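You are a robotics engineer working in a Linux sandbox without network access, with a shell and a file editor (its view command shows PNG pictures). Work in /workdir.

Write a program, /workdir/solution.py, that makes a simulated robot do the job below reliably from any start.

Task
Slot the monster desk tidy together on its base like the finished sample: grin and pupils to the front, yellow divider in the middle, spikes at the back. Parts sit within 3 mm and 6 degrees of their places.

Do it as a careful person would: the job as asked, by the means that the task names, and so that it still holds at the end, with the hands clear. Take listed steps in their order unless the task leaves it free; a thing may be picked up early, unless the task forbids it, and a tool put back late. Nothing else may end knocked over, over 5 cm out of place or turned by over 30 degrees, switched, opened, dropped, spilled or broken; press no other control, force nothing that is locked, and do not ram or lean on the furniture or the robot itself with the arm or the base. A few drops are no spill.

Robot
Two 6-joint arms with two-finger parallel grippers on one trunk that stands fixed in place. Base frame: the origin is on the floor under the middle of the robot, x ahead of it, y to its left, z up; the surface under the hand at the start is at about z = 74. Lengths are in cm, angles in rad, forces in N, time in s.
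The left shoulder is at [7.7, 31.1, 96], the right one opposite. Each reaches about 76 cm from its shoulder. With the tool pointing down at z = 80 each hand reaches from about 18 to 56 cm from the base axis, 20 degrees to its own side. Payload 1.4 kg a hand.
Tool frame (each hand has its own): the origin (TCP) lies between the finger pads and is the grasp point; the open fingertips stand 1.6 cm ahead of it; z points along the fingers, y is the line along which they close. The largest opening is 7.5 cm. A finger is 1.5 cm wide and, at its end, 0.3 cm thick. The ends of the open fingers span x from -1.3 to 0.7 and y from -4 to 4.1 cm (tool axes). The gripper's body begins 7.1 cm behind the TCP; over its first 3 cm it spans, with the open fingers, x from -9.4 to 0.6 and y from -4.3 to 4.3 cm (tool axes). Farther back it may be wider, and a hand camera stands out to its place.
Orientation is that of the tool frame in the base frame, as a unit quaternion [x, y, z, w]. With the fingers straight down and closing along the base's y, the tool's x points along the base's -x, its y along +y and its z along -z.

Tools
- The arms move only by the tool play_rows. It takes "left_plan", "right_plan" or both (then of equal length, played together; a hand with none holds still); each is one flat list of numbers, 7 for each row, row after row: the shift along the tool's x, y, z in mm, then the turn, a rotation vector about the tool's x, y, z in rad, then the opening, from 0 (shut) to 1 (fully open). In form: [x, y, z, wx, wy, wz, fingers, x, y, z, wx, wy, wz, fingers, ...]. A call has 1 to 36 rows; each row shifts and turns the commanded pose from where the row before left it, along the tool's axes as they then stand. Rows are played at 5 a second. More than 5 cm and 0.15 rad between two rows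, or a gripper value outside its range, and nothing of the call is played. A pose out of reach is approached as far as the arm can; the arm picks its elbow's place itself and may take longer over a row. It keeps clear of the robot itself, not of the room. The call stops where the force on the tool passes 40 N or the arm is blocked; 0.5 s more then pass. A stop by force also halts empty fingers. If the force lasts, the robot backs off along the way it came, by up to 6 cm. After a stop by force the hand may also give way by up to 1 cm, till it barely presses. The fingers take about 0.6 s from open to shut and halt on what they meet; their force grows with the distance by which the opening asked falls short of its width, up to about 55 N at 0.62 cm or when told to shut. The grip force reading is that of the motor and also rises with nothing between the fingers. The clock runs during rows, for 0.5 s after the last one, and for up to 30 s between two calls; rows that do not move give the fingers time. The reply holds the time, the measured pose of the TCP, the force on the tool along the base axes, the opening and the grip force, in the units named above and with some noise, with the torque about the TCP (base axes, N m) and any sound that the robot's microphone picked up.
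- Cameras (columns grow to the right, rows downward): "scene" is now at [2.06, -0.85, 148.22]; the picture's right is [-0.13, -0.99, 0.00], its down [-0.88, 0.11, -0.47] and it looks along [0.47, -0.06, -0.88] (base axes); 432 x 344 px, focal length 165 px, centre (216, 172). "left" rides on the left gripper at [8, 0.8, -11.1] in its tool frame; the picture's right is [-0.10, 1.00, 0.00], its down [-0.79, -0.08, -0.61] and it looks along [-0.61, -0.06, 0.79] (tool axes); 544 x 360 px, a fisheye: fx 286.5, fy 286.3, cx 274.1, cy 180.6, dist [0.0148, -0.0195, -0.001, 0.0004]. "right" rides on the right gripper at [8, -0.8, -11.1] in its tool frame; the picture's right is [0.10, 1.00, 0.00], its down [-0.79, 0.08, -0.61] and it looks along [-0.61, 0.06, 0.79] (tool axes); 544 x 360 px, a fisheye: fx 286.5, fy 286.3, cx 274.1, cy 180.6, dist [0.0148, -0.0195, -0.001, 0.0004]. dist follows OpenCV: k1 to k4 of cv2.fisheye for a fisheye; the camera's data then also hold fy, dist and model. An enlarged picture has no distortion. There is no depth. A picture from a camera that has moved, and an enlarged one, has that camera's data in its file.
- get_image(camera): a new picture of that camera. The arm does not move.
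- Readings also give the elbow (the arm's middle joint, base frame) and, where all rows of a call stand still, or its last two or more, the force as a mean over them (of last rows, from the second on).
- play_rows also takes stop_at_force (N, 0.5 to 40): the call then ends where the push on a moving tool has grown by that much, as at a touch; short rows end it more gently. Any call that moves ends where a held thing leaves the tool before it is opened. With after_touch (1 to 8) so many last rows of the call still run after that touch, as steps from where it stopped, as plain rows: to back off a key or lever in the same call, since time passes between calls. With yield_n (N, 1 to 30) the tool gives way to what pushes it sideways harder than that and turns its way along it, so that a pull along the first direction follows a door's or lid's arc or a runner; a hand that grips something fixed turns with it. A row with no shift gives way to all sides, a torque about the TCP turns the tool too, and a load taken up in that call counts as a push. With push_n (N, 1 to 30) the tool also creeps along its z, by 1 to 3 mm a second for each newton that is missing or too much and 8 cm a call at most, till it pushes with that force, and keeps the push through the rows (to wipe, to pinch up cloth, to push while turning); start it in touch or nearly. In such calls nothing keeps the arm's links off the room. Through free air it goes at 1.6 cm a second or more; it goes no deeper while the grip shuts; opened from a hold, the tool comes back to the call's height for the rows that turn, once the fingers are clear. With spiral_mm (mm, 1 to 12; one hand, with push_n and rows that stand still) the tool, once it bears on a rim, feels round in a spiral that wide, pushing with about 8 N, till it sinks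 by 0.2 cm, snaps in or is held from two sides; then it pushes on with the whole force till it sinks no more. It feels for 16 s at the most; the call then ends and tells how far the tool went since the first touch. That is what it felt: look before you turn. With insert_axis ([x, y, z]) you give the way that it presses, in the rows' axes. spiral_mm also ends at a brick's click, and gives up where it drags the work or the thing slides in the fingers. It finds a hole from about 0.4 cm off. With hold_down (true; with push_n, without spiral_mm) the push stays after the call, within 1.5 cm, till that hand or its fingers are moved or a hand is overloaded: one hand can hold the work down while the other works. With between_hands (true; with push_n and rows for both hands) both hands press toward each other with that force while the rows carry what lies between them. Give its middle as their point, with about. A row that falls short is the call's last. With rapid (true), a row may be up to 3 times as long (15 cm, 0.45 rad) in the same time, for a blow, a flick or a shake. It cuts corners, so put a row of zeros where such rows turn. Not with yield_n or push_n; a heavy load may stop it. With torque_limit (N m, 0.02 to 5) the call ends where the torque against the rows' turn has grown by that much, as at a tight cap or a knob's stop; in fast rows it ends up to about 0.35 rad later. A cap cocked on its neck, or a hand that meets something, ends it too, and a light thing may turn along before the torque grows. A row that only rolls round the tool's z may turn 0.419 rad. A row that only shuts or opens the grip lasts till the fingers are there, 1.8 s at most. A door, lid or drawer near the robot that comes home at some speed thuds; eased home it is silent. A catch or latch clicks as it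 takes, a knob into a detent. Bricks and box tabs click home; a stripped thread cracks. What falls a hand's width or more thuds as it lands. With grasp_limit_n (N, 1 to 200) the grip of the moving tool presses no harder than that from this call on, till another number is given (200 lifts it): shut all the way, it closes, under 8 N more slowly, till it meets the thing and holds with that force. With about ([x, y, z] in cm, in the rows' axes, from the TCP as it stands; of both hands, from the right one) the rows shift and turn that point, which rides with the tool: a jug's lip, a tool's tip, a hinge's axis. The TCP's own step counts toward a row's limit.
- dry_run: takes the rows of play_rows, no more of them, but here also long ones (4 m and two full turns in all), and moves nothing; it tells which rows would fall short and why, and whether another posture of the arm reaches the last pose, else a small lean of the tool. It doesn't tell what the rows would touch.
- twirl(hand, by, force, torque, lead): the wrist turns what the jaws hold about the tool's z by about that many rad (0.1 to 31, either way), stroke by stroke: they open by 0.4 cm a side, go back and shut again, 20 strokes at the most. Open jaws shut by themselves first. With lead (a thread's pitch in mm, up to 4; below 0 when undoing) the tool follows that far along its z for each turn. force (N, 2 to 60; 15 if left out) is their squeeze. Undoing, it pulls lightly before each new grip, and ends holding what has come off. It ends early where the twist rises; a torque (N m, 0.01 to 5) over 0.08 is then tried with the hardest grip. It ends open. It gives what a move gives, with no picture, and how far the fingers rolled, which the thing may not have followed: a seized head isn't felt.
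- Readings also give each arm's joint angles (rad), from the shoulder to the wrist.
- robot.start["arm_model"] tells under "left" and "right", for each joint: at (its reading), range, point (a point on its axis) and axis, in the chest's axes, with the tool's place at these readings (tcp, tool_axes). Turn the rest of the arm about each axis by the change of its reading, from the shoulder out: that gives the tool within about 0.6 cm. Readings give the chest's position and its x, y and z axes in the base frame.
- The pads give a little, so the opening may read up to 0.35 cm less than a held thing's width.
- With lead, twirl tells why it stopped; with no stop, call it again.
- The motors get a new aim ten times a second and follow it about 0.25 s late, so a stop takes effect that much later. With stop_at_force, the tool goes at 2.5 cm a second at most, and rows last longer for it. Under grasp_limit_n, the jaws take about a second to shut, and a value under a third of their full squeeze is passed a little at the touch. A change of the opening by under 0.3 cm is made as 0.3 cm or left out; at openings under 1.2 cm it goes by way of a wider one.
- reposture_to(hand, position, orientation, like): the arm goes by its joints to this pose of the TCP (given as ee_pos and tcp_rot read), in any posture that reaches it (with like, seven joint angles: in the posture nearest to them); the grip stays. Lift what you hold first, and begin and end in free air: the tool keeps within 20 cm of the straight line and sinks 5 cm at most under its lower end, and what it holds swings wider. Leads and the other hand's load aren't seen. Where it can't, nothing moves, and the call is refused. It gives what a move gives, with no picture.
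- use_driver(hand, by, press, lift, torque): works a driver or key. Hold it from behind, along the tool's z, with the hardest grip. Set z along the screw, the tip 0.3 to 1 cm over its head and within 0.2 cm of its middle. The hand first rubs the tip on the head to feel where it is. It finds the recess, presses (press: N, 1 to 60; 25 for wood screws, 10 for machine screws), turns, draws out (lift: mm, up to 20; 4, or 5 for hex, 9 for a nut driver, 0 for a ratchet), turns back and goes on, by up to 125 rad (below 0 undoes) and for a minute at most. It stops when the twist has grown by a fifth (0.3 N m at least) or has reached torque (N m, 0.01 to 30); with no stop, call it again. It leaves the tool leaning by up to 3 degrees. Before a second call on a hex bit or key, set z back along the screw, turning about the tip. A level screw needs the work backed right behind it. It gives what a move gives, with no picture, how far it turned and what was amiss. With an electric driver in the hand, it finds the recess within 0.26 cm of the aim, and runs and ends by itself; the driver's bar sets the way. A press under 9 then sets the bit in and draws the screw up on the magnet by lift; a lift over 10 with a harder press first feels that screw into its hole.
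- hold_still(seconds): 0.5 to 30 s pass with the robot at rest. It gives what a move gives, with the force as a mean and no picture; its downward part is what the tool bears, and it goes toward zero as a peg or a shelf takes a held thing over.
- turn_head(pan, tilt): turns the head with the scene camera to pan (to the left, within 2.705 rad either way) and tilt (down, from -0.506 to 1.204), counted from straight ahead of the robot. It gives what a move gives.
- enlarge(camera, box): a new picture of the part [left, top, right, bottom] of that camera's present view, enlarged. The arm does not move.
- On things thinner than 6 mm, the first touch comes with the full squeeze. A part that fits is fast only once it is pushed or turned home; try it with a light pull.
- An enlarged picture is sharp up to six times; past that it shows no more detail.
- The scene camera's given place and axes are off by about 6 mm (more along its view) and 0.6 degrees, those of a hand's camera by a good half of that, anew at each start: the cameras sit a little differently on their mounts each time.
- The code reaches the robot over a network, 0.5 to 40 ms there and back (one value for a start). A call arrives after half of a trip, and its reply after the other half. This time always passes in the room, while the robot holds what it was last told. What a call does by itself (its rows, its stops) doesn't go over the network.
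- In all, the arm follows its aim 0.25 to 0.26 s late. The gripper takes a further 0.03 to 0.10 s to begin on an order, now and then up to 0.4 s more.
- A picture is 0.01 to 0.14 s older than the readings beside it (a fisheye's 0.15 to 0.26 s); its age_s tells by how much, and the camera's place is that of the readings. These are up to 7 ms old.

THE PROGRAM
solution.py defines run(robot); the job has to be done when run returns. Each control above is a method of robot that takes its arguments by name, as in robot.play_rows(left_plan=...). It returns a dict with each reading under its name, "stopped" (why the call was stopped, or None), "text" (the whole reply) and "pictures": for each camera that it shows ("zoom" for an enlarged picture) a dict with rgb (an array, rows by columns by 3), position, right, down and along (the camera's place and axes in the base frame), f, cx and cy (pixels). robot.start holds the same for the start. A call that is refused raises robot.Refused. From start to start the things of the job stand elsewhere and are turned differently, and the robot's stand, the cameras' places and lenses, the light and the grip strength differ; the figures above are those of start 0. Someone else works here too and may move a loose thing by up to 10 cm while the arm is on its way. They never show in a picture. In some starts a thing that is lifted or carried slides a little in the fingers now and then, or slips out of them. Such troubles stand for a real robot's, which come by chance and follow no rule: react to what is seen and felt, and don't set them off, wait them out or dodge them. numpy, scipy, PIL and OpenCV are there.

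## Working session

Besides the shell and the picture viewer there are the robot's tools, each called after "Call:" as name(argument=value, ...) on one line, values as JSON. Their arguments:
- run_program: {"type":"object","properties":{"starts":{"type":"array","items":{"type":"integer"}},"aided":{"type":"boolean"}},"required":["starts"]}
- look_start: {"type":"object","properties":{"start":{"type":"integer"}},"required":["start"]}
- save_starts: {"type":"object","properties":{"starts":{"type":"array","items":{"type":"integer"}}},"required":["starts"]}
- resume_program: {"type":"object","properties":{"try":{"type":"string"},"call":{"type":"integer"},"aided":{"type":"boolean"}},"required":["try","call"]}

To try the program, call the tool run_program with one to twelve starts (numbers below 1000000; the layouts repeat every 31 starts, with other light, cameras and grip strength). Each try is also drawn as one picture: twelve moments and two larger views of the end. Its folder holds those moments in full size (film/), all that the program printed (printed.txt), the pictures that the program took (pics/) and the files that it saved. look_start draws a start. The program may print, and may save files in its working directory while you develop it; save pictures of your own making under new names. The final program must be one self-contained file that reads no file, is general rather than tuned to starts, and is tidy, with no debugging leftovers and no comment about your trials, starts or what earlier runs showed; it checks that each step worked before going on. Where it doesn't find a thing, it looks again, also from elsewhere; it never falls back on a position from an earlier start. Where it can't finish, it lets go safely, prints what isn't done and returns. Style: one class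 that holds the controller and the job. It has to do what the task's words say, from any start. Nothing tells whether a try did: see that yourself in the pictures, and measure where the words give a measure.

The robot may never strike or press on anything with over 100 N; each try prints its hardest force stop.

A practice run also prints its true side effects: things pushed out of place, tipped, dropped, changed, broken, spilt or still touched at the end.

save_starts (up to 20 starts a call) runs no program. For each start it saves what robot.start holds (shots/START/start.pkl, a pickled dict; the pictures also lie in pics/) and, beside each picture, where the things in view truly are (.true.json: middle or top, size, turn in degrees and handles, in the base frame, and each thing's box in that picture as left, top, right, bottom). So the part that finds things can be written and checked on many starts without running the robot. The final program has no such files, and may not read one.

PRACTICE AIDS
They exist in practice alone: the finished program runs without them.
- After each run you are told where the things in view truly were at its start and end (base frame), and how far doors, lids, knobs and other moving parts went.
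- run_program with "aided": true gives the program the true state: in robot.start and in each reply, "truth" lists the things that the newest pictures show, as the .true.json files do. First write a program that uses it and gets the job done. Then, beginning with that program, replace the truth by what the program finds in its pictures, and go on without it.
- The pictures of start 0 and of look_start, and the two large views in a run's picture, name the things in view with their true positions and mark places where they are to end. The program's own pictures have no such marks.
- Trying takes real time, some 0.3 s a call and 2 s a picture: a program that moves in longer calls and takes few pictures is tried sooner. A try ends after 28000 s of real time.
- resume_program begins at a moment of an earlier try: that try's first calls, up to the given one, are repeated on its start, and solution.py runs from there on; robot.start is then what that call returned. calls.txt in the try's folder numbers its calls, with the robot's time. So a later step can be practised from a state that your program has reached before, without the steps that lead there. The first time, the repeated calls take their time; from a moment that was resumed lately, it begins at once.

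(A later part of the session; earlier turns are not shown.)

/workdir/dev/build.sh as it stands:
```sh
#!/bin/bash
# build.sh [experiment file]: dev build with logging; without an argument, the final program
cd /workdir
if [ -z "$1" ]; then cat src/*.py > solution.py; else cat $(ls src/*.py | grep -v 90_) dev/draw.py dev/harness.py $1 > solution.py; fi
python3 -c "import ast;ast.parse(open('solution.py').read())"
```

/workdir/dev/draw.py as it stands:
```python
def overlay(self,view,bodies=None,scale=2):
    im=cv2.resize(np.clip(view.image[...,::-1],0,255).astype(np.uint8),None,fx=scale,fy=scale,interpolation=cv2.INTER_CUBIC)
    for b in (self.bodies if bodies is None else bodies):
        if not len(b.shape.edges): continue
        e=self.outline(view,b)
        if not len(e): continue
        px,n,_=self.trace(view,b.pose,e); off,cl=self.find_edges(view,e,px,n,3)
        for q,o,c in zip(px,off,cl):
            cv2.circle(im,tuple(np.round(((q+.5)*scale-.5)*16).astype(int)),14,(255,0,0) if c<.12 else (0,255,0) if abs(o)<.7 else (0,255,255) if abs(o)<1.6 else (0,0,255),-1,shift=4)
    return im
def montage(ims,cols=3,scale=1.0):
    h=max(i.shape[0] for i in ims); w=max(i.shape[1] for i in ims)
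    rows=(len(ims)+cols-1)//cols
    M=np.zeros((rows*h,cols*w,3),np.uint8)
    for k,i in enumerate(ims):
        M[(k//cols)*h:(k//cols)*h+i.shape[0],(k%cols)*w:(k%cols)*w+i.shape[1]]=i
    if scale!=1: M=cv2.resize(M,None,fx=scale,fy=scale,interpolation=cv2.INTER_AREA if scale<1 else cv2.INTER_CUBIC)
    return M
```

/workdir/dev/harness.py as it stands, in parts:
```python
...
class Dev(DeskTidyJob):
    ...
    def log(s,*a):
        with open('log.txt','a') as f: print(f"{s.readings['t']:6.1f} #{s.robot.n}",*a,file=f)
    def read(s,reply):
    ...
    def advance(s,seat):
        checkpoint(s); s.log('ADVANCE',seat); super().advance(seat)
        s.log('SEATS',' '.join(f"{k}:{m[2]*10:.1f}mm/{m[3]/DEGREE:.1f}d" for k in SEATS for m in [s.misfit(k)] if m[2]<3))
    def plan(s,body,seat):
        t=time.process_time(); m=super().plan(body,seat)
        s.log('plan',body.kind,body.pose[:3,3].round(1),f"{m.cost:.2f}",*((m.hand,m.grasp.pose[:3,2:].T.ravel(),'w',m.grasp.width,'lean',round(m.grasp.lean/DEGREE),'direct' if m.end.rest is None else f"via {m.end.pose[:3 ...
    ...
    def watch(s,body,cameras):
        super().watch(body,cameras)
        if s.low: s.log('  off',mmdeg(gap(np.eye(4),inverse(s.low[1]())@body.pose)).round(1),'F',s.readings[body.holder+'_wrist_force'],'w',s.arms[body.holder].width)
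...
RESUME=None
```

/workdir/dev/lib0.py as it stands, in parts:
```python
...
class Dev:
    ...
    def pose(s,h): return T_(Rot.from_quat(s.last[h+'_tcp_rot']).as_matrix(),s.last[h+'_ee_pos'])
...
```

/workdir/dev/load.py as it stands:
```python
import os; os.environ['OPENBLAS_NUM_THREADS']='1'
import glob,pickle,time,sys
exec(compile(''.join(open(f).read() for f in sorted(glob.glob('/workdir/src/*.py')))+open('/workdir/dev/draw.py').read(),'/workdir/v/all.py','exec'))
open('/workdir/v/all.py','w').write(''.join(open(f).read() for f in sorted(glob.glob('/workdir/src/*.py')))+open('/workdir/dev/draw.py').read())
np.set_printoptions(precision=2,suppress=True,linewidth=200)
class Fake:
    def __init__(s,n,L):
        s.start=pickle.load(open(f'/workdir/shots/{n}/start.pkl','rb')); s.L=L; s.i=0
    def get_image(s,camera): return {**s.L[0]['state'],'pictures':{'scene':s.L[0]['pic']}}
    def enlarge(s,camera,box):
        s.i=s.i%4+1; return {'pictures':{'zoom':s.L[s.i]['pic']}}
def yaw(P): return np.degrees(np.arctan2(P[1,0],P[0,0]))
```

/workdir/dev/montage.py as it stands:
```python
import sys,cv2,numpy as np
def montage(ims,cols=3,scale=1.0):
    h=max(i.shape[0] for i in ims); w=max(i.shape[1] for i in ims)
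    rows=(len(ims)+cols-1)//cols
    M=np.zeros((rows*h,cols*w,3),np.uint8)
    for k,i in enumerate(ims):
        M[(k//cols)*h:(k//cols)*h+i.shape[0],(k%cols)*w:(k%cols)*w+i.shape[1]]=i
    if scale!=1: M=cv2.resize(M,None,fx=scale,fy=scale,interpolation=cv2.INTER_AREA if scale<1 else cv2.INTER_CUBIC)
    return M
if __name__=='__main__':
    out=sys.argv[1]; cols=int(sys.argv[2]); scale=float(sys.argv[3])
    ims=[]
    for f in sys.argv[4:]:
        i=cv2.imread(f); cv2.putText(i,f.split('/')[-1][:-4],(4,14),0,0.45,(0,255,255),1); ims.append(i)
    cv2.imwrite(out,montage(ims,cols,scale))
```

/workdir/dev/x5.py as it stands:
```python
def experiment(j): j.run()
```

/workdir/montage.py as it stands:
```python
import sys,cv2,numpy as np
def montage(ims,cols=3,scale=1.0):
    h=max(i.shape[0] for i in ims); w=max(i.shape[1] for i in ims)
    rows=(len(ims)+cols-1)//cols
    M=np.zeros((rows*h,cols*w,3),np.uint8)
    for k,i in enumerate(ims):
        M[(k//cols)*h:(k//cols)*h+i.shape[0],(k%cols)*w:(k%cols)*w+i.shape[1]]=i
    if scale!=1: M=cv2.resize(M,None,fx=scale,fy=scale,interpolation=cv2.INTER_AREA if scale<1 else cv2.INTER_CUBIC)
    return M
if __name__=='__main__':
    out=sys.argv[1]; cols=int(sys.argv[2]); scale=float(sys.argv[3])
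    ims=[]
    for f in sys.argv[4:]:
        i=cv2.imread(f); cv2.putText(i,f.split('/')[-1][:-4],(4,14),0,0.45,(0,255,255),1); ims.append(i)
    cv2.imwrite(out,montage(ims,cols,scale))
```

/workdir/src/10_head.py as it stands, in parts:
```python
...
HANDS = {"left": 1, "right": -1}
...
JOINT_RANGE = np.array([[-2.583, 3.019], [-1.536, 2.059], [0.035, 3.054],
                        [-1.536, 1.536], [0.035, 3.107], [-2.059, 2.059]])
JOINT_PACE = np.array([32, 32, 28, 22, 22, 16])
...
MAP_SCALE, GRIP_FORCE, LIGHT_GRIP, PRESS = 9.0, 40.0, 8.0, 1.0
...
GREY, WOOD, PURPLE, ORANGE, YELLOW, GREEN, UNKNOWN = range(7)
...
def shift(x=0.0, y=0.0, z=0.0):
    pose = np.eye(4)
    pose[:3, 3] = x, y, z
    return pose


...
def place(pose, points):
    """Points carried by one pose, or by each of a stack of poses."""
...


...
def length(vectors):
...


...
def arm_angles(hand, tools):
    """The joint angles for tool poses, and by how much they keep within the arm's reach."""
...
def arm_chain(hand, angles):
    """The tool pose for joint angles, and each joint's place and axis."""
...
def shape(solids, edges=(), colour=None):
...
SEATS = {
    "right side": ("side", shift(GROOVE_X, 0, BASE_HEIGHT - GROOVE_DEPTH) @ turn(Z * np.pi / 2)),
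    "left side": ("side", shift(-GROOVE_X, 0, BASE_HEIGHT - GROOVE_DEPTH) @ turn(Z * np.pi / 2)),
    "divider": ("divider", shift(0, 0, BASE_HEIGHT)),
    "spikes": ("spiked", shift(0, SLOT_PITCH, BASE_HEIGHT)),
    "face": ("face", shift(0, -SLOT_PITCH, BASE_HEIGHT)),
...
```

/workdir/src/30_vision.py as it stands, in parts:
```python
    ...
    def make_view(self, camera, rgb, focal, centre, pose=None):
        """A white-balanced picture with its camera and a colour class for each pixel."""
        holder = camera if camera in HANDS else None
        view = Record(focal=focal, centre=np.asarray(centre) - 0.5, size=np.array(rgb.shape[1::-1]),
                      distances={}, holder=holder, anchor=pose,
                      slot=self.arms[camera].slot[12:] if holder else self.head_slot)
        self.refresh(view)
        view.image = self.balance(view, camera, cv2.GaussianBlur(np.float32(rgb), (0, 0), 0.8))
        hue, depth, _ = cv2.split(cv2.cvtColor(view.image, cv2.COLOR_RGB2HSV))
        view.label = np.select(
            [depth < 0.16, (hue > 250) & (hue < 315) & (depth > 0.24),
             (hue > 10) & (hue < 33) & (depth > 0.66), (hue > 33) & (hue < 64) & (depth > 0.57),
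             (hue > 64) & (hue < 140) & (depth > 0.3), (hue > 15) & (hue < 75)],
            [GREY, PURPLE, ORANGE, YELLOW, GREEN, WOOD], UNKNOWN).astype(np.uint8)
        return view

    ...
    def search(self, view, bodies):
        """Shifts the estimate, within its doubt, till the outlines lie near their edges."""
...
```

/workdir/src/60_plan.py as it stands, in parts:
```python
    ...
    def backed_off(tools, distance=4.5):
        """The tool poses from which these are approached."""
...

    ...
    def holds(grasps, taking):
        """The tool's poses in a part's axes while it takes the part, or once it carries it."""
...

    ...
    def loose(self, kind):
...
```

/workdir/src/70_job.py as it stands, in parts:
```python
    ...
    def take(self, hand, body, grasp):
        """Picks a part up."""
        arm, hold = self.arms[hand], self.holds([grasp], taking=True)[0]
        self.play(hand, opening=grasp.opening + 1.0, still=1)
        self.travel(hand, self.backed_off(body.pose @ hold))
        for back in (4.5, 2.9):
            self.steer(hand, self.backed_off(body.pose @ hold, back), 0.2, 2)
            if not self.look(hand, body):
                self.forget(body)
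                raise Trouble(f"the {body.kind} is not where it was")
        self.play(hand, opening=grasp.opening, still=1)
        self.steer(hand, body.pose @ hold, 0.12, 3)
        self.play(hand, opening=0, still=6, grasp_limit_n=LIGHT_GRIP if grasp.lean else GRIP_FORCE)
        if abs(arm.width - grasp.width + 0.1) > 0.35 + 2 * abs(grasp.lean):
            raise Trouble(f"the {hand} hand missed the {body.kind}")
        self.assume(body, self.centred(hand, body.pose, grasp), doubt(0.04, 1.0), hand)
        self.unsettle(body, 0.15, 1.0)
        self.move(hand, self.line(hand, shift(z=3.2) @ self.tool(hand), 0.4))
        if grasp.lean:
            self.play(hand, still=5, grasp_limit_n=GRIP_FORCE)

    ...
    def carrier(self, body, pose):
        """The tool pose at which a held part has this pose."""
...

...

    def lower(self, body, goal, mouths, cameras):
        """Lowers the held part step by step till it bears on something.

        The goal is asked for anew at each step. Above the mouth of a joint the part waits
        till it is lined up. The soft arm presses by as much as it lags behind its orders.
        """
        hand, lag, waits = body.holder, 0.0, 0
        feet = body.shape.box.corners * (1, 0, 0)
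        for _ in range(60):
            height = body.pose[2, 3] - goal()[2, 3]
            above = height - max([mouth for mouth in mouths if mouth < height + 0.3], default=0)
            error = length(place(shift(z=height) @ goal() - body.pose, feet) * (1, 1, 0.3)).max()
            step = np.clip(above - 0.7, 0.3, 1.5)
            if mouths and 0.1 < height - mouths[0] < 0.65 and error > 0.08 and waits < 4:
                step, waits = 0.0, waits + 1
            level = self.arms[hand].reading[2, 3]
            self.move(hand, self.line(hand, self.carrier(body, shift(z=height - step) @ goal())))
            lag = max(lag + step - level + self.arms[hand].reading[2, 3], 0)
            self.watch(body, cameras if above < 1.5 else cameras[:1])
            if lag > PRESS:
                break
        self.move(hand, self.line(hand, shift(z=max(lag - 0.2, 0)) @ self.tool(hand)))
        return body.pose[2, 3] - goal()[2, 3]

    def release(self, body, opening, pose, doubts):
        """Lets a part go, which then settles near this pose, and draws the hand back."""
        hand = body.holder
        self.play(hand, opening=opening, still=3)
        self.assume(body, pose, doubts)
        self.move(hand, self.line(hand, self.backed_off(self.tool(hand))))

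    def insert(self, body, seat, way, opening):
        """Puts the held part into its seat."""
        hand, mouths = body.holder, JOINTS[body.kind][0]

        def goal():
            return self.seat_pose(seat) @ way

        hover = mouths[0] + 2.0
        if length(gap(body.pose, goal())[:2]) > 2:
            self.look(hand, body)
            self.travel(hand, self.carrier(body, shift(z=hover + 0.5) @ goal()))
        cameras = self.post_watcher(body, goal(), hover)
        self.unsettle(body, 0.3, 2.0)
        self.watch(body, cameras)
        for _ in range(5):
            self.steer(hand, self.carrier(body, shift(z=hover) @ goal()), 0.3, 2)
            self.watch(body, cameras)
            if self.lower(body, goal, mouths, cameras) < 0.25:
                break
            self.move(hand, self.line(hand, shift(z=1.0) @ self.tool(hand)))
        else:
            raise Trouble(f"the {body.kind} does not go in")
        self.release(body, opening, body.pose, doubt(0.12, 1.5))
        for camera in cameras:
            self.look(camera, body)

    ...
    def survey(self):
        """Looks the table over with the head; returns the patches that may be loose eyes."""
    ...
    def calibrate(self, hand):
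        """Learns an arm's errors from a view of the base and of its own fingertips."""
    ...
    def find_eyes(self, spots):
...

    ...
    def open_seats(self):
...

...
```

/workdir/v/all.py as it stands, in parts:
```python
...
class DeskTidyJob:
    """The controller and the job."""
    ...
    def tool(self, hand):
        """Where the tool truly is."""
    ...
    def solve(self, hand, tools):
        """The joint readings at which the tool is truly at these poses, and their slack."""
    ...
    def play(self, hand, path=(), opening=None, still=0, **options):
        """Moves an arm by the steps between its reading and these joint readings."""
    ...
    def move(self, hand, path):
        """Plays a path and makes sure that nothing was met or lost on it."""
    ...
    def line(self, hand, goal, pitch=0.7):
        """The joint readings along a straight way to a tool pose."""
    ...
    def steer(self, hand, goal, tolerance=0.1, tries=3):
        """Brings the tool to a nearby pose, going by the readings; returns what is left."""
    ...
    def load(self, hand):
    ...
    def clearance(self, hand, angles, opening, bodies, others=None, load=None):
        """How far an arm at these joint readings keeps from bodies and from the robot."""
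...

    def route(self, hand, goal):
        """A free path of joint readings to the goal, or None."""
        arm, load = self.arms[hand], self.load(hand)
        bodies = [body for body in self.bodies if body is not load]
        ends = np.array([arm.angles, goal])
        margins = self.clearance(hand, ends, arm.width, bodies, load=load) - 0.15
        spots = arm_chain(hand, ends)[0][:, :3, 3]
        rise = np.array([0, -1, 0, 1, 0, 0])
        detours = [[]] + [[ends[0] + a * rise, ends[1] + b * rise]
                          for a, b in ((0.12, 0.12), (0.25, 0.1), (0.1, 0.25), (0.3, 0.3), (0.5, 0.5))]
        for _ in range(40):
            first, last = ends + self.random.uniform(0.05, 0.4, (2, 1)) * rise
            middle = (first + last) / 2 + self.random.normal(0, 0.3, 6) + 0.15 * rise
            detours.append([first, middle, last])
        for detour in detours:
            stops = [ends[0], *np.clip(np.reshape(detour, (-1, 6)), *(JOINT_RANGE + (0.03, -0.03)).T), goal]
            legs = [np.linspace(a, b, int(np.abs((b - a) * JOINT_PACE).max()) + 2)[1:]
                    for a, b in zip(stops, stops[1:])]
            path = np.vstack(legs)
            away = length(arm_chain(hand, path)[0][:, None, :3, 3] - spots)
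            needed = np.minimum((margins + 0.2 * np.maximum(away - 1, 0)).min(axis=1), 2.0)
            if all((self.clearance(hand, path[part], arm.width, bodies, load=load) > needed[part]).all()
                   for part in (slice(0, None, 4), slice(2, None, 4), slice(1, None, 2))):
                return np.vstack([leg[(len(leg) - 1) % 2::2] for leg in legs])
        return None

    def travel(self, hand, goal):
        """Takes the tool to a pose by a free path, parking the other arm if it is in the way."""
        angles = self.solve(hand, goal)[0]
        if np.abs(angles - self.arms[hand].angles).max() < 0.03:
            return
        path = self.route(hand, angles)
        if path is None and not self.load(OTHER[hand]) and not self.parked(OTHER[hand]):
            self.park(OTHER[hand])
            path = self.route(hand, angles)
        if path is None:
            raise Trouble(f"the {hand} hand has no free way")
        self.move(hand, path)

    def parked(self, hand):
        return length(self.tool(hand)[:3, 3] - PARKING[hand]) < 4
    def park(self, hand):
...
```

Call:
run_program(starts=[1,8,3], aided=true)

```text
start 1: the program ran to its end; ended at 120 s after 86 calls; force stops 0; side effects: none; picture: runs/015_start1/film.png
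truly, at the start (base frame, cm): side panel middle [39.5, 14.5, 79.2], turned -90.0 degrees; side panel middle [39.5, 29.0, 79.2], turned -90.0 degrees; spiked panel middle [52.0, 30.0, 80.9], turned -90.0 degrees; divider panel middle [55.5, 14.5, 78.9], turned -90.0 degrees; face panel middle [41.0, -20.5, 79.5], turned -90.0 degrees; wooden eye middle [35.6, -38.8, 76.4], turned -65.0 degrees; wooden eye middle [55.1, -19.3, 76.4], turned 51.0 degrees; desk tidy base middle [45.5, -3.0, 75.6], turned -90.0 degrees; desk tidy project board middle [44.5, -3.0, 75.4], turned -90.0 degrees; finished desk tidy middle [53.3, -35.5, 81.6], turned -90.0 degrees
truly, at the end (base frame, cm): side panel middle [45.5, -8.0, 79.9], turned 0.0 degrees; side panel middle [39.5, 29.0, 79.2], turned -90.0 degrees; spiked panel middle [52.0, 30.0, 80.9], turned -90.0 degrees; divider panel middle [55.5, 14.5, 78.9], turned -90.0 degrees; face panel middle [41.0, -20.5, 79.5], turned -90.0 degrees; wooden eye middle [35.6, -38.8, 76.4], turned -65.0 degrees; wooden eye middle [55.1, -19.3, 76.4], turned 51.0 degrees; desk tidy project board middle [44.5, -3.0, 75.4], turned -90.0 degrees; desk tidy base middle [45.5, -3.0, 75.6], turned -90.0 degrees; finished desk tidy middle [53.3, -35.5, 81.6], turned -90.0 degrees; red jumper middle [48.3, -69.9, 76.7], its own corners (two of the hem, then the upper outer ends) [[49.2, -60.6, 74.5], [53.5, -81.1, 74.2], [47.2, -72.0, 74.1], [46.0, -70.7, 74.1]], the middle of its top edge [55.5, -72.4, 74.2], 15% lying open
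EXC _gripper_force'])
    ~~~~~~~~~~~~^^^^^^^^^^^^^^^^^
  File "solution.py", line 1353, in take
    raise Trouble(f"the {body.kind} is not where it was")
<run_path>.Trouble: the side is not where it was

start 8: the program ran to its end; ended at 438 s after 464 calls; force stops 0; side effects: none; picture: runs/015_start8/film.png
truly, at the start (base frame, cm): side panel middle [39.5, 19.5, 79.2], turned -90.0 degrees; side panel middle [39.5, 34.0, 79.2], turned -90.0 degrees; spiked panel middle [52.0, 35.0, 80.9], turned -90.0 degrees; divider panel middle [55.5, 19.5, 78.9], turned -90.0 degrees; face panel middle [41.0, -15.5, 79.5], turned -90.0 degrees; wooden eye middle [40.0, -38.8, 76.4], turned -91.0 degrees; wooden eye middle [49.0, -15.7, 76.4], turned -130.0 degrees; desk tidy base middle [45.5, 2.0, 75.6], turned -90.0 degrees; desk tidy project board middle [44.5, 2.0, 75.4], turned -90.0 degrees; finished desk tidy middle [53.3, -30.5, 81.6], turned -90.0 degrees; red jumper middle [48.3, -64.9, 76.7], its own corners (two of the hem, then the upper outer ends) [[49.2, -55.6, 74.5], [53.6, -76.1, 74.2], [47.3, -67.0, 74.1], [46.1, -65.7, 74.1]], the middle of its top edge [55.5, -67.3, 74.2], 15% lying open
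truly, at the end (base frame, cm): side panel middle [45.5, -3.0, 79.9], turned 0.0 degrees; side panel middle [45.5, 7.0, 79.9], turned 180.0 degrees; spiked panel middle [52.0, 35.0, 80.9], turned -90.0 degrees; divider panel middle [45.5, 2.0, 80.3], turned -90.0 degrees; face panel middle [41.0, -15.5, 79.5], turned -90.0 degrees; wooden eye middle [40.0, -38.8, 76.4], turned -91.0 degrees; wooden eye middle [49.0, -15.7, 76.4], turned -130.0 degrees; red jumper middle [48.3, -64.9, 76.7], its own corners (two of the hem, then the upper outer ends) [[49.2, -55.6, 74.5], [53.6, -76.1, 74.2], [47.3, -67.0, 74.1], [46.1, -65.7, 74.1]], the middle of its top edge [55.5, -67.3, 74.2], 15% lying open; finished desk tidy middle [53.3, -30.5, 81.6], turned -90.0 degrees
EXC ~~~~~~~~~~~^^^^^^^^^^^^^^^^^^^^^^^^^^^^^^^^^^^^^^^^^
  File "solution.py", line 1111, in travel
    raise Trouble(f"the {hand} hand has no free way")
<run_path>.Trouble: the left hand has no free way

start 3: the program ran to its end; ended at 194 s after 143 calls; force stops 0; side effects: none; picture: runs/015_start3/film.png
truly, at the start (base frame, cm): side panel middle [44.5, 19.5, 79.2], turned -90.0 degrees; side panel middle [44.5, 34.0, 79.2], turned -90.0 degrees; spiked panel middle [57.0, 35.0, 80.9], turned -90.0 degrees; divider panel middle [60.5, 19.5, 78.9], turned -90.0 degrees; face panel middle [46.0, -15.5, 79.5], turned -90.0 degrees; wooden eye middle [34.5, -22.7, 76.4], turned -122.0 degrees; wooden eye middle [41.1, -27.7, 76.4], turned 61.0 degrees; desk tidy base middle [50.5, 2.0, 75.6], turned -90.0 degrees; desk tidy project board middle [49.5, 2.0, 75.4], turned -90.0 degrees; finished desk tidy middle [58.3, -30.5, 81.6], turned -90.0 degrees
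truly, at the end (base frame, cm): side panel middle [50.5, -3.0, 79.9], turned 0.0 degrees; side panel middle [50.6, 7.0, 79.9], turned 180.0 degrees; spiked panel middle [57.0, 35.0, 80.9], turned -90.0 degrees; divider panel middle [60.5, 19.5, 78.9], turned -90.0 degrees; face panel middle [46.0, -15.5, 79.5], turned -90.0 degrees; wooden eye middle [34.5, -22.7, 76.4], turned -122.0 degrees; wooden eye middle [41.1, -27.7, 76.4], turned 61.0 degrees; desk tidy base middle [50.5, 2.0, 75.6], turned -90.0 degrees; desk tidy project board middle [49.5, 2.0, 75.4], turned -90.0 degrees; finished desk tidy middle [58.3, -30.5, 81.6], turned -90.0 degrees
EXC ~~~~~~~~~~~^^^^^^^^^^^^^^^^^^^^^^^^^^^^^^^^^^^^^^^^^
  File "solution.py", line 1111, in travel
    raise Trouble(f"the {hand} hand has no free way")
<run_path>.Trouble: the left hand has no free way
```

```bash
cd /workdir; tail -22 runs/015_start1/log.txt | grep -E "look|plan|SEAT|LOW" | cut -c1-220; echo; grep -v "look" runs/015_start8/log.txt | grep -vE "^ +(File|~|\^|self|super|return|try|j\.)" | cut -c1-150 | head -90
```

```text
   6.2 #10 parts ['sample', 'side', 'stand', 'side', 'stand', 'spiked', 'stand', 'divider', 'stand', 'face', 'stand', 'base', 'board', 'room']
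  40.1 #20 inspect [ 41.  -39.8  76.1] [([39.9, -39.5, 76.4], -92, 1.0, 0.0)]
  49.6 #24 inspect [ 50.2 -16.9  76.1] [([39.9, -39.5, 76.4], -92, 1.0, 0.0), ([49.2, -16.4, 76.4], -132, 1.0, 0.0)]
  49.6 #24 ADVANCE right side
  49.6 #24 plan side [39.9 18.9 74.9] 0.06 left [ 0.34  0.   -0.94  1.93  0.    7.59] w 0.6 lean 0 direct cpu 0.1
  49.6 #24 plan side [40.1 33.5 74.9] 0.06 left [-0.34  0.   -0.94  2.07  0.    7.59] w 0.6 lean 0 direct cpu 0.0
  74.2 #38 TAKEN left 0.54 35.3
  88.6 #48   off [ 0.5  0.9 15.   0.3 -0.1  0.1] F [0.3, 0.3, 0.1] w 0.54
  89.8 #51   off [ 0.8  0.3 12.6  0.1 -0.2  0.1] F [2.1, -1.5, 0.5] w 0.54
  91.5 #54   off [-0.5  0.5 10.8  0.3  0.1 -0.3] F [-1.2, 0.8, -0.7] w 0.54
  93.3 #57   off [-1.6  0.8  5.5  0.2  0.5 -0.2] F [0.3, 0.6, -0.3] w 0.54
  94.7 #60   off [-0.9 -0.1  4.5  0.   0.4  0.2] F [0.7, -1.7, 0.6] w 0.54
  96.2 #63   off [-0.4  0.2  1.8 -0.2  0.1 -0. ] F [4.5, -3.7, -0.3] w 0.54
  97.7 #66   off [-0.2  0.   0.4 -0.  -0.   0.1] F [-2.4, 3.9, -0.3] w 0.54
  99.1 #69   off [-0.2  0.1  0.2 -0.2  0.1 -0. ] F [-0.1, 0.6, 1.7] w 0.54
 100.6 #72   off [-0.2 -0.1  0.1 -0.2  0.1  0. ] F [-0.1, 0.4, 2.6] w 0.54
 102.0 #75   off [-0.2 -0.1  0.1 -0.2  0.1  0. ] F [-0.7, 0.5, 2.8] w 0.54
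 103.7 #76 LOWERED 2.7mm
 107.9 #82   off [-0.3  0.7 15.7  0.3 -0.3 -0.1] F [0.9, -0.8, -0.2] w 0.54
 109.1 #85   off [ 0.7 -2.2 17.8 -0.2 -0.3 -0.2] F [-0.3, 1.0, -0.7] w 0.54
 110.6 #88   off [-1.2 -0.5 11.5  0.1 -0.  -0.2] F [0.2, -0.8, 0.4] w 0.54
 112.0 #91   off [ 0.4 -0.8 12.9 -0.  -0.2  0.1] F [-1.4, 0.1, 0.1] w 0.54
 113.5 #94   off [ 1.  -0.1 12.7 -0.  -0.1  0.2] F [-3.1, 2.3, -0.7] w 0.54
 115.3 #97   off [ 0.7 -0.1 13.7  0.1  0.  -0.2] F [-0.7, 0.9, -0.1] w 0.54
 117.1 #100   off [-0.2  0.6 11.3  0.1  0.2 -0.1] F [0.4, 0.2, -0.6] w 0.54
 118.5 #103   off [-0.5  0.1  4.2 -0.   0.3  0.2] F [1.6, -0.3, 0.3] w 0.54
 119.9 #106   off [-0.3  0.3  1.2 -0.1  0.3  0.2] F [1.7, -0.6, 0.3] w 0.54
 121.3 #109   off [-0.2  0.2  0.1 -0.3  0.1  0. ] F [0.7, 0.6, 1.2] w 0.54
 122.8 #112   off [-0.1  0.1  0.1 -0.3  0.1  0.1] F [0.2, 0.0, 2.6] w 0.54
 124.2 #115   off [-0.1  0.   0.1 -0.   0.  -0.2] F [-0.6, 1.1, 1.2] w 0.54
 125.8 #116 LOWERED 3.8mm
 131.1 #123   off [ 0.5  0.3 18.   0.3 -0.3  0. ] F [0.7, 0.0, -0.2] w 0.54
 132.3 #126   off [-1.6  1.4 10.   0.2  0.  -0. ] F [0.4, -1.0, -0.2] w 0.54
 133.7 #129   off [ 2.  -1.6 14.8 -0.2 -0.6 -0. ] F [-0.8, 1.1, -1.0] w 0.54
 135.1 #132   off [ 1.2 -1.4 13.7 -0.2 -0.3 -0. ] F [-2.0, 1.0, -1.3] w 0.54
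 136.5 #135   off [-2.1  1.2  5.7  0.3  0.4 -0. ] F [2.4, -0.9, 0.0] w 0.54
 138.0 #138   off [ 1.1 -0.3  5.5  0.  -0.1 -0.1] F [2.3, -2.3, 0.0] w 0.54
 139.5 #141   off [-0.2  0.2  1.5  0.   0.2 -0.1] F [0.2, -0.4, 0.1] w 0.54
 140.9 #144   off [-0.2  0.   0.2  0.   0.2 -0. ] F [0.4, -1.0, 0.6] w 0.54
 142.3 #147   off [-0.1 -0.2  0.2 -0.2  0.1  0. ] F [0.6, -1.0, 1.7] w 0.54
 143.7 #150   off [-0.  -0.3  0.2 -0.2  0.1  0. ] F [1.7, -0.4, 4.6] w 0.54
 145.3 #151 LOWERED 1.1mm
 148.8 #155 SEATS right side:0.3mm/0.1d
 148.8 #155 ADVANCE left side
 148.8 #155 plan side [39.9 33.6 74.9] 0.00 left [ 0.   0.  -1.   2.   0.   7.6] w 0.6 lean 0 direct cpu 0.0
 173.1 #169 TAKEN left 0.54 33.3
 187.6 #179   off [-1.1 -0.4 14.4 -0.3  0.1 -0. ] F [-0.5, -0.6, 0.3] w 0.54
 189.0 #182   off [ 0.4 -0.3 10.5 -0.1 -0.2  0.1] F [-0.4, -0.2, 0.5] w 0.54
 190.7 #185   off [ 0.6 -0.1  4.5  0.1 -0.2  0.1] F [-2.2, 1.5, -0.2] w 0.54
 192.8 #188   off [-0.1  0.   4.4  0.2 -0.   0.1] F [0.2, 0.1, 0.8] w 0.54
 194.4 #191   off [ 0.2  0.1  1.2  0.2 -0.1  0.1] F [0.5, 0.5, 0.3] w 0.54
 196.5 #194   off [-0.6  0.4  0.7  0.1  0.2  0.1] F [0.2, -1.0, 1.4] w 0.54
 198.6 #197   off [-0.5  0.4  0.7  0.2  0.1  0.1] F [0.3, -0.3, 3.7] w 0.54
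 200.6 #200   off [-0.6  0.4  0.6  0.3  0.1 -0.1] F [-0.4, 1.1, 2.6] w 0.54
 202.9 #201 LOWERED 3.5mm
 208.2 #208   off [ 0.9 -0.6 18.7 -0.  -0.1  0.2] F [1.0, -0.1, -0.3] w 0.54
 209.8 #211   off [-0.6 -1.  12.5 -0.2  0.3 -0.1] F [3.0, -1.8, -0.3] w 0.54
 211.5 #214   off [-1.3 -0.5 13.  -0.1  0.4 -0.1] F [-1.5, 0.0, -0.1] w 0.54
 213.1 #217   off [-0.8 -0.5 13.2 -0.2  0.2 -0.1] F [-1.1, 0.0, 0.1] w 0.54
 214.8 #220   off [-0.   0.7 13.1  0.2 -0.  -0.1] F [-0.5, 0.4, 0.4] w 0.54
 216.9 #223   off [-0.   0.8 13.2  0.2  0.  -0.1] F [0.5, 0.6, -0.6] w 0.54
 218.9 #226   off [ 2.2 -0.3  9.4 -0.1 -0.3  0.3] F [0.3, 0.9, -0.2] w 0.54
 221.0 #229   off [-0.8  1.1  8.1  0.3  0.1  0.1] F [-2.8, 1.8, -0.5] w 0.54
 223.1 #232   off [ 0.7 -0.   4.6 -0.  -0.1  0. ] F [-2.5, 2.5, -0.7] w 0.54
 225.1 #235   off [ 0.6  0.4  4.4  0.1 -0.1  0. ] F [-1.4, 0.1, 0.2] w 0.54
 226.8 #238   off [ 0.2  0.3  1.2  0.  -0.2  0. ] F [-0.3, -0.1, -0.9] w 0.54
 228.9 #241   off [-0.4  0.1  0.6 -0.1  0.3  0. ] F [-0.2, -1.2, 2.7] w 0.54
 231.0 #244   off [-0.6 -0.   0.7  0.1  0.4  0. ] F [-1.3, -0.2, 3.2] w 0.54
 233.3 #245 LOWERED 3.3mm
 238.8 #252   off [-0.1 -0.6 18.  -0.   0.3  0.1] F [0.6, -0.4, -0.4] w 0.54
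 240.2 #255   off [-1.5  0.4 15.5  0.   0.3 -0. ] F [1.9, -0.5, -0.3] w 0.54
 242.3 #258   off [ 0.1 -0.3 12.1 -0.2  0.1 -0. ] F [0.2, 0.1, -0.8] w 0.54
 243.9 #261   off [ 0.7  0.6  9.9  0.2 -0.2 -0. ] F [-0.8, 0.5, -0.4] w 0.54
 246.0 #264   off [ 0.7  0.6  9.9  0.1 -0.2 -0. ] F [-0.7, 0.3, -0.7] w 0.54
 248.0 #267   off [ 0.7  0.6  9.8  0.1 -0.2 -0. ] F [-0.1, 0.5, 0.4] w 0.54
 250.1 #270   off [-0.5  1.   7.1  0.2  0.  -0.1] F [0.3, 0.1, 0.1] w 0.54
 252.1 #273   off [-0.6  0.3  6.8 -0.1  0.   0.4] F [-0.7, 1.3, -0.3] w 0.54
 254.1 #276   off [-0.6 -0.1  4.1  0.1  0.  -0.1] F [0.8, -1.4, 0.1] w 0.54
 256.1 #279   off [-0.3 -0.3  1.3 -0.1 -0.   0. ] F [-0.8, 0.2, -1.3] w 0.54
 258.4 #282   off [-0.3 -0.1  1.1 -0.  -0.   0.1] F [-1.7, 0.8, 1.2] w 0.54
 260.4 #285   off [-0.3 -0.1  0.7  0.   0.2  0. ] F [3.8, -1.8, 4.0] w 0.54
 262.8 #286 LOWERED 1.6mm
 266.2 #290 SEATS right side:0.6mm/0.3d left side:6.6mm/9.2d
 266.2 #290 ADVANCE left side
 266.2 #290 plan side [45.6  6.5 75.7] 0.02 left [-0.17  0.   -0.98  2.03  0.    7.6 ] w 0.6 lean 0 direct cpu 0.0
 286.8 #303 TAKEN left 0.54 34.5
 299.9 #311   off [-2.7  1.5 20.5  0.6  0.5 -0.2] F [3.0, -1.2, 0.9] w 0.54
 301.1 #314   off [-0.1  0.  14.7  0.3  0.2 -0.2] F [0.2, -0.8, 1.1] w 0.54
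 303.1 #317   off [ 1.3 -0.5  9.5 -0.1 -0.2  0.1] F [-0.1, 0.4, -0.3] w 0.54
 305.0 #320   off [-0.4  0.2  9.3 -0.1  0.   0.2] F [-2.4, 0.7, -0.5] w 0.54
```

```bash
cd /workdir; cat > dev/brief.sh <<'E'
#!/bin/bash
# brief.sh run [pattern]: the main events of a run
grep -E "${2:-plan|SEATS|LOWERED|TROUBLE|Trouble:|Error|STOPPED|SOUND|LOST|real|inspect}" runs/$1/log.txt | cut -c1-${3:-170}
E
chmod +x dev/brief.sh; dev/brief.sh 015_start8 | tail -9; grep -A5 "262.8" runs/015_start8/log.txt | grep look | cut -c1-200; echo; dev/brief.sh 015_start1 | tail -6; echo; dev/brief.sh 015_start3 | tail -6; grep -A40 "ADVANCE divider" runs/015_start8/log.txt | grep -c . ; awk '/ADVANCE divider/{f=1} f&&/ off /' runs/015_start8/log.txt | head -18 | cut -c13-100
```

```text
 315.4 #336 LOWERED 3.5mm
 339.4 #376 LOWERED 2.2mm
 342.9 #380 SEATS right side:0.7mm/0.2d left side:1.0mm/0.2d
 342.9 #380 plan divider [55.6 19.  74.7] 0.26 left [ 0.17  0.   -0.98 -2.03  0.    6.9 ] w 0.6 lean 0 direct cpu 0.1
 419.8 #457 LOWERED 1.6mm
 423.3 #461 SEATS right side:0.7mm/0.2d left side:0.7mm/0.2d divider:0.8mm/0.5d
 423.3 #461 plan spiked [52.3 34.7 75. ] 0.24 left [-0.64  0.   -0.77  0.13  0.    8.85] w 0.6 lean 0 direct cpu 0.1
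<run_path>.Trouble: the left hand has no free way
 437.8 #464 real 497 cpu 115
 266.2 #289     look 156 right cam 0.5mm 0.04d sid:188/0.96 sid*:235/0.99 spi:29/0.34 div:148/0.93 bas:96/0.93 d[ 0.6  0.7 -0.9 -9.2  0.2 -0.1] 
 266.2 #290     look 157 left cam 0.6mm 0.10d sid:62/0.92 sid*:117/0.96 div:15/0.73 bas:270/0.80 d[-0.   0.1  0.1 -0.2 -0.  -0.1] 

 103.2 #74 LOWERED 0.9mm
 106.7 #78 SEATS right side:0.9mm/0.2d
 106.7 #78 plan side [39.5 28.9 74.9] 0.02 left [-0.17  0.   -0.98  2.03  0.    7.6 ] w 0.6 lean 0 direct cpu 0.0
 120.4 #86     look 36 left cam 0.3mm 0.12d sid*:261/0.36 spi:40/1.00 d[ 0.2 -0.1 -0.   0.1 -0.  -0.1] LOST
<run_path>.Trouble: the side is not where it was
 120.4 #86 real 106 cpu 27

 117.9 #80 plan side [44.3 35.7 74.9] 0.02 left [-0.17  0.   -0.98  2.03  0.    7.6 ] w 0.6 lean 0 direct cpu 0.0
 179.3 #136 LOWERED 1.9mm
 182.7 #140 SEATS right side:1.0mm/0.3d left side:1.3mm/0.2d
 182.7 #140 plan divider [60.5 21.3 74.9] 3.34 left [ 0.77  0.   -0.64 -0.15  0.    7.22] w 0.6 lean 9 direct cpu 0.5
<run_path>.Trouble: the left hand has no free way
 193.7 #143 real 172 cpu 38
41
  off [-1.1 -0.2 84.8 -0.4  0.1 -0.1] F [0.9, 0.4, 0.1] w 0.54
  off [ 0.3  0.3 82.2 -0.1  0.1  0.4] F [-0.5, -1.1, -0.7] w 0.54
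  off [-0.2 -0.1 82.6 -0.1  0.2 -0.1] F [-0.9, 0.3, -0.6] w 0.54
  off [-0.1 -0.1 79.   0.2  0.1 -0. ] F [0.6, -0.1, -0.4] w 0.54
  off [ 0.6  0.9 78.   0.4 -0.1 -0.1] F [1.0, -0.5, 0.3] w 0.54
  off [ 0.2  0.3 76.2  0.1  0.1 -0. ] F [-0.3, -0.3, -0.3] w 0.54
  off [-0.6 -0.9 58.5 -0.2  0.2 -0.1] F [-1.8, 0.3, -0.2] w 0.54
  off [-0.5 -0.2 46.6 -0.1  0.2  0. ] F [0.6, -0.4, -1.1] w 0.54
  off [-0.2 -0.1 43.9  0.   0.2 -0. ] F [1.3, -0.9, 0.0] w 0.54
  off [ 0.2 -0.2 39.6 -0.  -0.  -0. ] F [0.4, -0.4, -0.5] w 0.54
  off [ 0.1  0.1 38.3 -0.  -0.   0. ] F [-1.2, 1.4, 0.2] w 0.54
  off [ 0.4  0.5 36.8  0.2 -0.2  0. ] F [0.3, -0.2, -0.8] w 0.54
  off [ 0.1 -0.1 23.9  0.1 -0.2  0. ] F [-2.0, 2.0, -0.8] w 0.54
  off [ 0.4  0.1 10.2 -0.  -0.3  0. ] F [0.0, -0.3, 0.1] w 0.54
  off [-0.7 -0.2  5.  -0.3  3.2 -0. ] F [-3.6, 3.0, -0.9] w 0.54
  off [ 0.1  0.3  1.9  0.2 -1.5  0.3] F [0.7, -1.7, 2.0] w 0.54
  off [ 0.1  0.3  1.8  0.1 -1.3  0.2] F [-4.8, 3.1, 0.2] w 0.54
  off [ 0.1  0.4  0.5 -0.  -0.  -0.1] F [-2.2, 1.3, 0.5] w 0.54
```

```bash
cd /workdir; python3 montage.py v/m.png 4 0.6 runs/015_start1/o035.jpg runs/015_start1/o036.jpg runs/015_start8/o155.jpg runs/015_start8/o156.jpg; grep -B12 "no free way" runs/015_start8/log.txt | grep -E "in [a-z_]+$" | cut -c1-60;  grep -B12 "no free way" runs/015_start3/log.txt | grep -E "in [a-z_]+$"| cut -c1-60; ls runs/015_start8/*.pkl runs/015_start3/*.pkl runs/015_start1/*.pkl | tr '\n' ' '; tail -1 runs/015_start8/truth.txt | cut -c1-600
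```

```text
  File "solution.py", line 1502, in advance
  File "solution.py", line 1579, in take
  File "solution.py", line 1348, in take
  File "solution.py", line 1111, in travel
  File "solution.py", line 1502, in advance
  File "solution.py", line 1579, in take
  File "solution.py", line 1348, in take
  File "solution.py", line 1111, in travel
runs/015_start1/ck22.pkl runs/015_start1/ck78.pkl runs/015_start3/ck140.pkl runs/015_start3/ck26.pkl runs/015_start3/ck80.pkl runs/015_start8/ck155.pkl runs/015_start8/ck24.pkl runs/015_start8/ck290.pkl runs/015_start8/ck380.pkl runs/015_start8/ck461.pkl 437.8 [{'name': 'side panel', 'centre': [45.5, -3.0, 79.9], 'size': [11.2, 0.6, 8.7], 'yaw': 0.0, 'tilt': 0, 'foot_top_z': [75.6, 84.3]}, {'name': 'side panel', 'centre': [45.5, 7.0, 79.9], 'size': [11.2, 0.6, 8.7], 'yaw': 180.0, 'tilt': 0, 'foot_top_z': [75.6, 84.3]}, {'name': 'spiked panel', 'centre': [52.0, 35.0, 80.9], 'size': [13.2, 0.6, 12.0], 'yaw': -90.0, 'tilt': 0, 'foot_top_z': [74.9, 86.9]}, {'name': 'divider panel', 'centre': [45.5, 2.0, 80.3], 'size': [13.2, 0.6, 8.0], 'yaw': -90.0, 'tilt': 0, 'foot_top_z': [76.3, 84.3]}, {'name': 'face panel', 'centre': [41.0, -15.5, 79.5], 'size
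```

View /workdir/v/m.png

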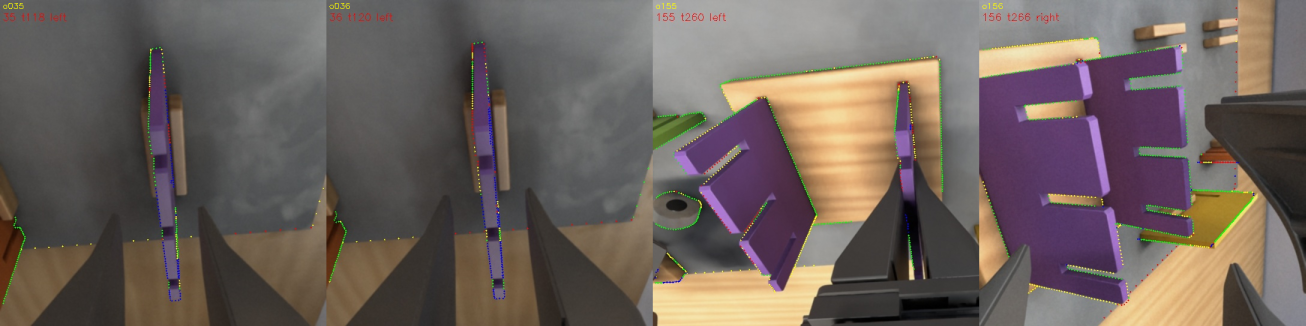

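```bash
cd /workdir; cat >> dev/load.py <<'E'
def ck(path):
    j=DeskTidyJob.__new__(DeskTidyJob); j.__dict__=pickle.load(open('/workdir/runs/'+path+'.pkl','rb')); return j
E
python3 - <<'E'
exec(open('dev/load.py').read())
im=cv2.imread('runs/015_start1/o036.jpg')[...,::-1].astype(np.float32); h=cv2.cvtColor(cv2.blur(im,(3,3)),cv2.COLOR_RGB2HSV)
for p in [(285,330),(270,220),(290,490),(287,400),(268,150),(200,200),(400,300)]: print(p,h[p[1],p[0]])
for c,seat in(('015_start8/ck461','spikes'),('015_start3/ck140','divider')):
    j=ck(c); b=j.loose(SEATS[seat][0])[0]; m=j.plan(b,seat); h=m.hand; a=j.arms[h]
    q=j.solve(h,j.backed_off(b.pose@j.holds([m.grasp],True)[0]))[0]; print(h,a.angles,q,j.arms['right'].angles,j.parked('right'))
    path=np.linspace(a.angles,q,12)
    print('all',j.clearance(h,path,3.2,j.bodies)); print('robot',j.clearance(h,path,3.2,[]))
    for o in j.bodies:
        c=j.clearance(h,path,3.2,[o],[]);
        if (c<j.clearance(h,path,3.2,[],[])).any(): print(o.kind,c)
E
```

```text
(285, 330) [251.4    0.29  84.44]
(270, 220) [261.42   0.34 137.78]
(290, 490) [284.48   0.16 122.11]
(287, 400) [50.89  0.28 94.89]
(268, 150) [257.5    0.18  86.67]
(200, 200) [12.    0.07 73.78]
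(400, 300) [150.     0.02  92.  ]
left [ 0.62  0.81  1.1   1.07  1.41 -0.98] [0.09 0.78 1.17 1.19 2.27 1.65] [ 1.42  0.78  1.72  0.58  2.87 -0.98] False
all [1.24 1.13 1.22 1.95 3.35 4.   4.   4.   2.65 1.49 0.41 1.29]
robot [4. 4. 4. 4. 4. 4. 4. 4. 4. 4. 4. 4.]
side [1.88 1.13 1.47 2.84 4.   4.   4.   4.   4.   4.   4.   4.  ]
spiked [4.   4.   4.   4.   4.   4.   4.   4.   2.65 1.49 0.41 1.29]
divider [1.24 1.15 1.22 1.95 3.35 4.   4.   4.   4.   4.   4.   4.  ]
left [0.47 1.01 0.76 1.25 1.62 0.4 ] [-0.02  1.19  0.57  1.27  0.69 -1.68] [ 0.4   0.71  2.51 -1.24  1.17  1.6 ] False
all [ 1.17  0.53  0.8   1.69  2.8   3.73  3.15  2.6   1.03  0.02 -1.81  0.2 ]
robot [4. 4. 4. 4. 4. 4. 4. 4. 4. 4. 4. 4.]
side [1.17 0.53 0.8  1.69 2.8  3.73 4.   4.   4.   4.   4.   4.  ]
spiked [ 4.    4.    4.    4.    4.    4.    4.    3.36  1.03  0.02 -1.81  0.2 ]
divider [4.   4.   4.   4.   4.   3.82 3.15 2.6  1.66 1.   1.28 1.56]
```

```bash
cd /workdir; cat > dev/ed.py <<'E'
def sub(f,a,b,n=1):
    f='/workdir/src/'+[x for x in __import__('os').listdir('/workdir/src') if x.startswith(f)][0]; s=open(f).read(); assert a in s,(f,a); open(f,'w').write(s.replace(a,b,n))
def redef(name,text):
    """replace a method (with its decorators) by new text"""
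    import re,glob
    for f in glob.glob('/workdir/src/*.py'):
        s=open(f).read(); m=re.search(r'^(    @\w+\n)?    def '+name+r'\(',s,re.M)
        if m:
            e=re.search(r'^(    @|    def |    # ----|\S)',s[m.end():],re.M); end=m.end()+e.start() if e else len(s)
            open(f,'w').write(s[:m.start()]+(text.strip('\n')+'\n'+('\n' if e else '') if text else '')+s[end:]); return
    raise KeyError(name)
E
python3 - <<'E'
exec(open('dev/ed.py').read())
sub('30','''            [depth < 0.16, (hue > 250) & (hue < 315) & (depth > 0.24),
''','''            [(hue > 248) & (hue < 315) & (depth > 0.13), depth < 0.16,
''')
sub('30','[GREY, PURPLE, ORANGE','[PURPLE, GREY, ORANGE')
redef('route','''
    def route(self, hand, goal):
        """A free path of joint readings to the goal, or None; it is grown from both ends."""
        arm, load = self.arms[hand], self.load(hand)
        bodies = [body for body in self.bodies if body is not load]
        ends = np.array([arm.angles, goal])
        margins = self.clearance(hand, ends, arm.width, bodies, load=load) - 0.15
        spots = arm_chain(hand, ends)[0][:, :3, 3]

        def leg(start, end):
            return np.linspace(start, end, int(np.abs((end - start) * JOINT_PACE).max()) + 2)[1:]

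        def free(start, end):
            path = leg(start, end)
            away = length(arm_chain(hand, path)[0][:, None, :3, 3] - spots)
            needed = np.minimum((margins + 0.2 * np.maximum(away - 1, 0)).min(axis=1), 2.0)
            parts = [part for part in np.array_split(np.arange(len(path)), 3) if len(part)]
            return all((self.clearance(hand, path[part], arm.width, bodies, load=load)
                        > needed[part]).all() for part in parts)

        trees = [[[end]] for end in ends]
        for count in range(400):
            tree, others = trees[count % 2], trees[1 - count % 2]
            branch = tree[self.random.integers(len(tree)) * (self.random.random() < 0.6)]
            if count:
                wildness = min(count / 40, 1) * self.random.random()
                lift = self.random.uniform(2, 10) * (Z + wildness * self.random.normal(size=3))
                stop = arm_angles(hand, shift(*lift) @ arm_chain(hand, branch[-1])[0])[0]
                stop += self.random.normal(0, 0.25 * wildness, 6)
                stop = np.clip(stop, *(JOINT_RANGE + (0.03, -0.03)).T)
                if arm_angles(hand, arm_chain(hand, stop)[0])[1] < 0 or not free(branch[-1], stop):
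                    continue
                branch = branch + [stop]
                tree.append(branch)
            other = others[self.random.integers(len(others))]
            if free(branch[-1], other[-1]):
                stops = (branch + other[::-1])[::1 - count % 2 * 2]
                legs = [leg(start, end) for start, end in zip(stops, stops[1:])]
                return np.vstack([np.vstack([way[:3], way[3:-3:2], way[3:][-3:], way[-1:]])
                                  for way in legs])
        return None
''')
sub('70','self.play(hand, opening=grasp.opening + 1.0, still=1)','self.play(hand, opening=grasp.opening, still=1)')
sub('70','''        self.play(hand, opening=grasp.opening, still=1)
        self.steer(hand, body.pose @ hold''','''        self.steer(hand, body.pose @ hold''')
redef('lower','''
    def lower(self, body, goal, mouths, cameras):
        """Lowers the held part step by step till it bears on something; returns its height.

        The goal is asked for anew at each step. Above the mouth of a joint the part waits
        till it is lined up. The soft arm presses by as much as it lags behind its orders.
        """
        hand, lag, waits = body.holder, 0.0, 0
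        feet = body.shape.box.corners * (1, 0, 0)
        for _ in range(40):
            height = body.pose[2, 3] - goal()[2, 3]
            if lag > PRESS:
                break
            error = length(place(shift(z=height) @ goal() - body.pose, feet) * (1, 1, 0.3)).max()
            ahead = [height - mouth for mouth in mouths if mouth < height + 0.25]
            step = np.clip(ahead[0] - 0.6, 0.35, 2.0) if ahead else np.clip(height, 0.55, 2.0)
            if mouths and 0.1 < height - mouths[0] < 0.6 and error > 0.13 and waits < 4:
                step, waits = 0.0, waits + 1
            level = self.arms[hand].reading[2, 3]
            self.move(hand, self.line(hand, self.carrier(body, shift(z=height - step) @ goal())))
            lag = max(lag + step - level + self.arms[hand].reading[2, 3], 0)
            self.watch(body, cameras if mouths and 0 < height - mouths[0] < 1.2 else cameras[:1])
        return height
''')
sub('70','shift(z=1.0) @ self.tool(hand)','shift(z=PRESS + 0.5) @ self.tool(hand)')
sub('70','''        self.play(hand, opening=opening, still=3)
''','''        self.play(hand, opening=self.arms[hand].width + 0.45, still=3)
        self.play(hand, opening=opening, still=2)
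''')
E
python3 - <<'E'
exec(open('dev/load.py').read())
for c,seat in(('015_start8/ck461','spikes'),('015_start3/ck140','divider')):
    j=ck(c); b=j.loose(SEATS[seat][0])[0]; m=j.plan(b,seat); h=m.hand; a=j.arms[h]; a.width=m.grasp.opening
    q=j.solve(h,j.backed_off(b.pose@j.holds([m.grasp],True)[0]))[0]
    for k in range(5):
        t=time.time(); p=j.route(h,q); print(None if p is None else (len(p),length(np.diff(arm_chain(h,p)[0][:,:3,3],axis=0)).sum().round(),np.abs(p[-1]-q).max()),round(time.time()-t,1))
E
cat > dev/x5.py <<'E'
def experiment(j):
    if not RESUME:
        spots=j.survey()
        for h in HANDS: j.calibrate(h)
        j.find_eyes(spots[:3])
    for _ in range(12):
        if not j.open_seats(): break
        j.advance(j.open_seats()[0])
    for h in HANDS: j.park(h)
E
```

```text
Traceback (most recent call last):
  File "<stdin>", line 1, in <module>
  File "<string>", line 3, in <module>
  File "/workdir/v/all.py", line 1116
    self, hand, goal):
                    ^
SyntaxError: unmatched ')'
```

```bash
cd /workdir; sed -i "s/e=re.search(r'^(    @|    def |    # ----|\\\\S)',s\[m.end():\],re.M)/e=re.search(r'(?<=\\\\n)(    @|    def |    # ----|\\\\S)',s[m.end():])/" dev/ed.py; grep -n "e=re.search" dev/ed.py | cut -c1-140; python3 - <<'E'
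import re
for f in('src/50_motion.py','src/70_job.py'):
    s=open(f).read(); a=s.index('\nself, ')+1; b=s.index('    def ',a); open(f,'w').write(s[:a]+s[b:])
E
grep -n "shift(z=PRESS" src/70_job.py; git init -q . 2>/dev/null; printf 'runs\nshots\nv\npics\nstart0\n' > .gitignore; git add -A >/dev/null; git commit -qm wip; python3 - <<'E'
exec(open('dev/load.py').read())
for c,seat in(('015_start8/ck461','spikes'),('015_start3/ck140','divider')):
    j=ck(c); b=j.loose(SEATS[seat][0])[0]; m=j.plan(b,seat); h=m.hand; a=j.arms[h]; a.width=m.grasp.opening
    q=j.solve(h,j.backed_off(b.pose@j.holds([m.grasp],True)[0]))[0]
    for k in range(5):
        t=time.time(); p=j.route(h,q); print(None if p is None else (len(p),length(np.diff(arm_chain(h,p)[0][:,:3,3],axis=0)).sum().round(),np.abs(p[-1]-q).max()),round(time.time()-t,1))
E
```

```text
9:            e=re.search(r'(?<=\n)(    @|    def |    # ----|\S)',s[m.end():]); end=m.end()+e.start() if e else len(s)
105:            self.move(hand, self.line(hand, shift(z=PRESS + 0.5) @ self.tool(hand)))
(34, np.float64(37.0), np.float64(0.0)) 0.1
(36, np.float64(41.0), np.float64(0.0)) 0.2
(31, np.float64(35.0), np.float64(0.0)) 0.2
(37, np.float64(42.0), np.float64(0.0)) 0.2
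(36, np.float64(42.0), np.float64(0.0)) 0.2
(41, np.float64(71.0), np.float64(0.0)) 2.0
(54, np.float64(44.0), np.float64(0.0)) 1.2
(37, np.float64(42.0), np.float64(0.0)) 0.2
(29, np.float64(30.0), np.float64(0.0)) 0.2
(36, np.float64(71.0), np.float64(0.0)) 0.5bash: git: command not found
bash: git: command not found
```

```bash
cd /workdir; dev/build.sh dev/x5.py; mkdir -p bak; cp -r src bak/src_$(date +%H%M); nproc
```

```text
2
```

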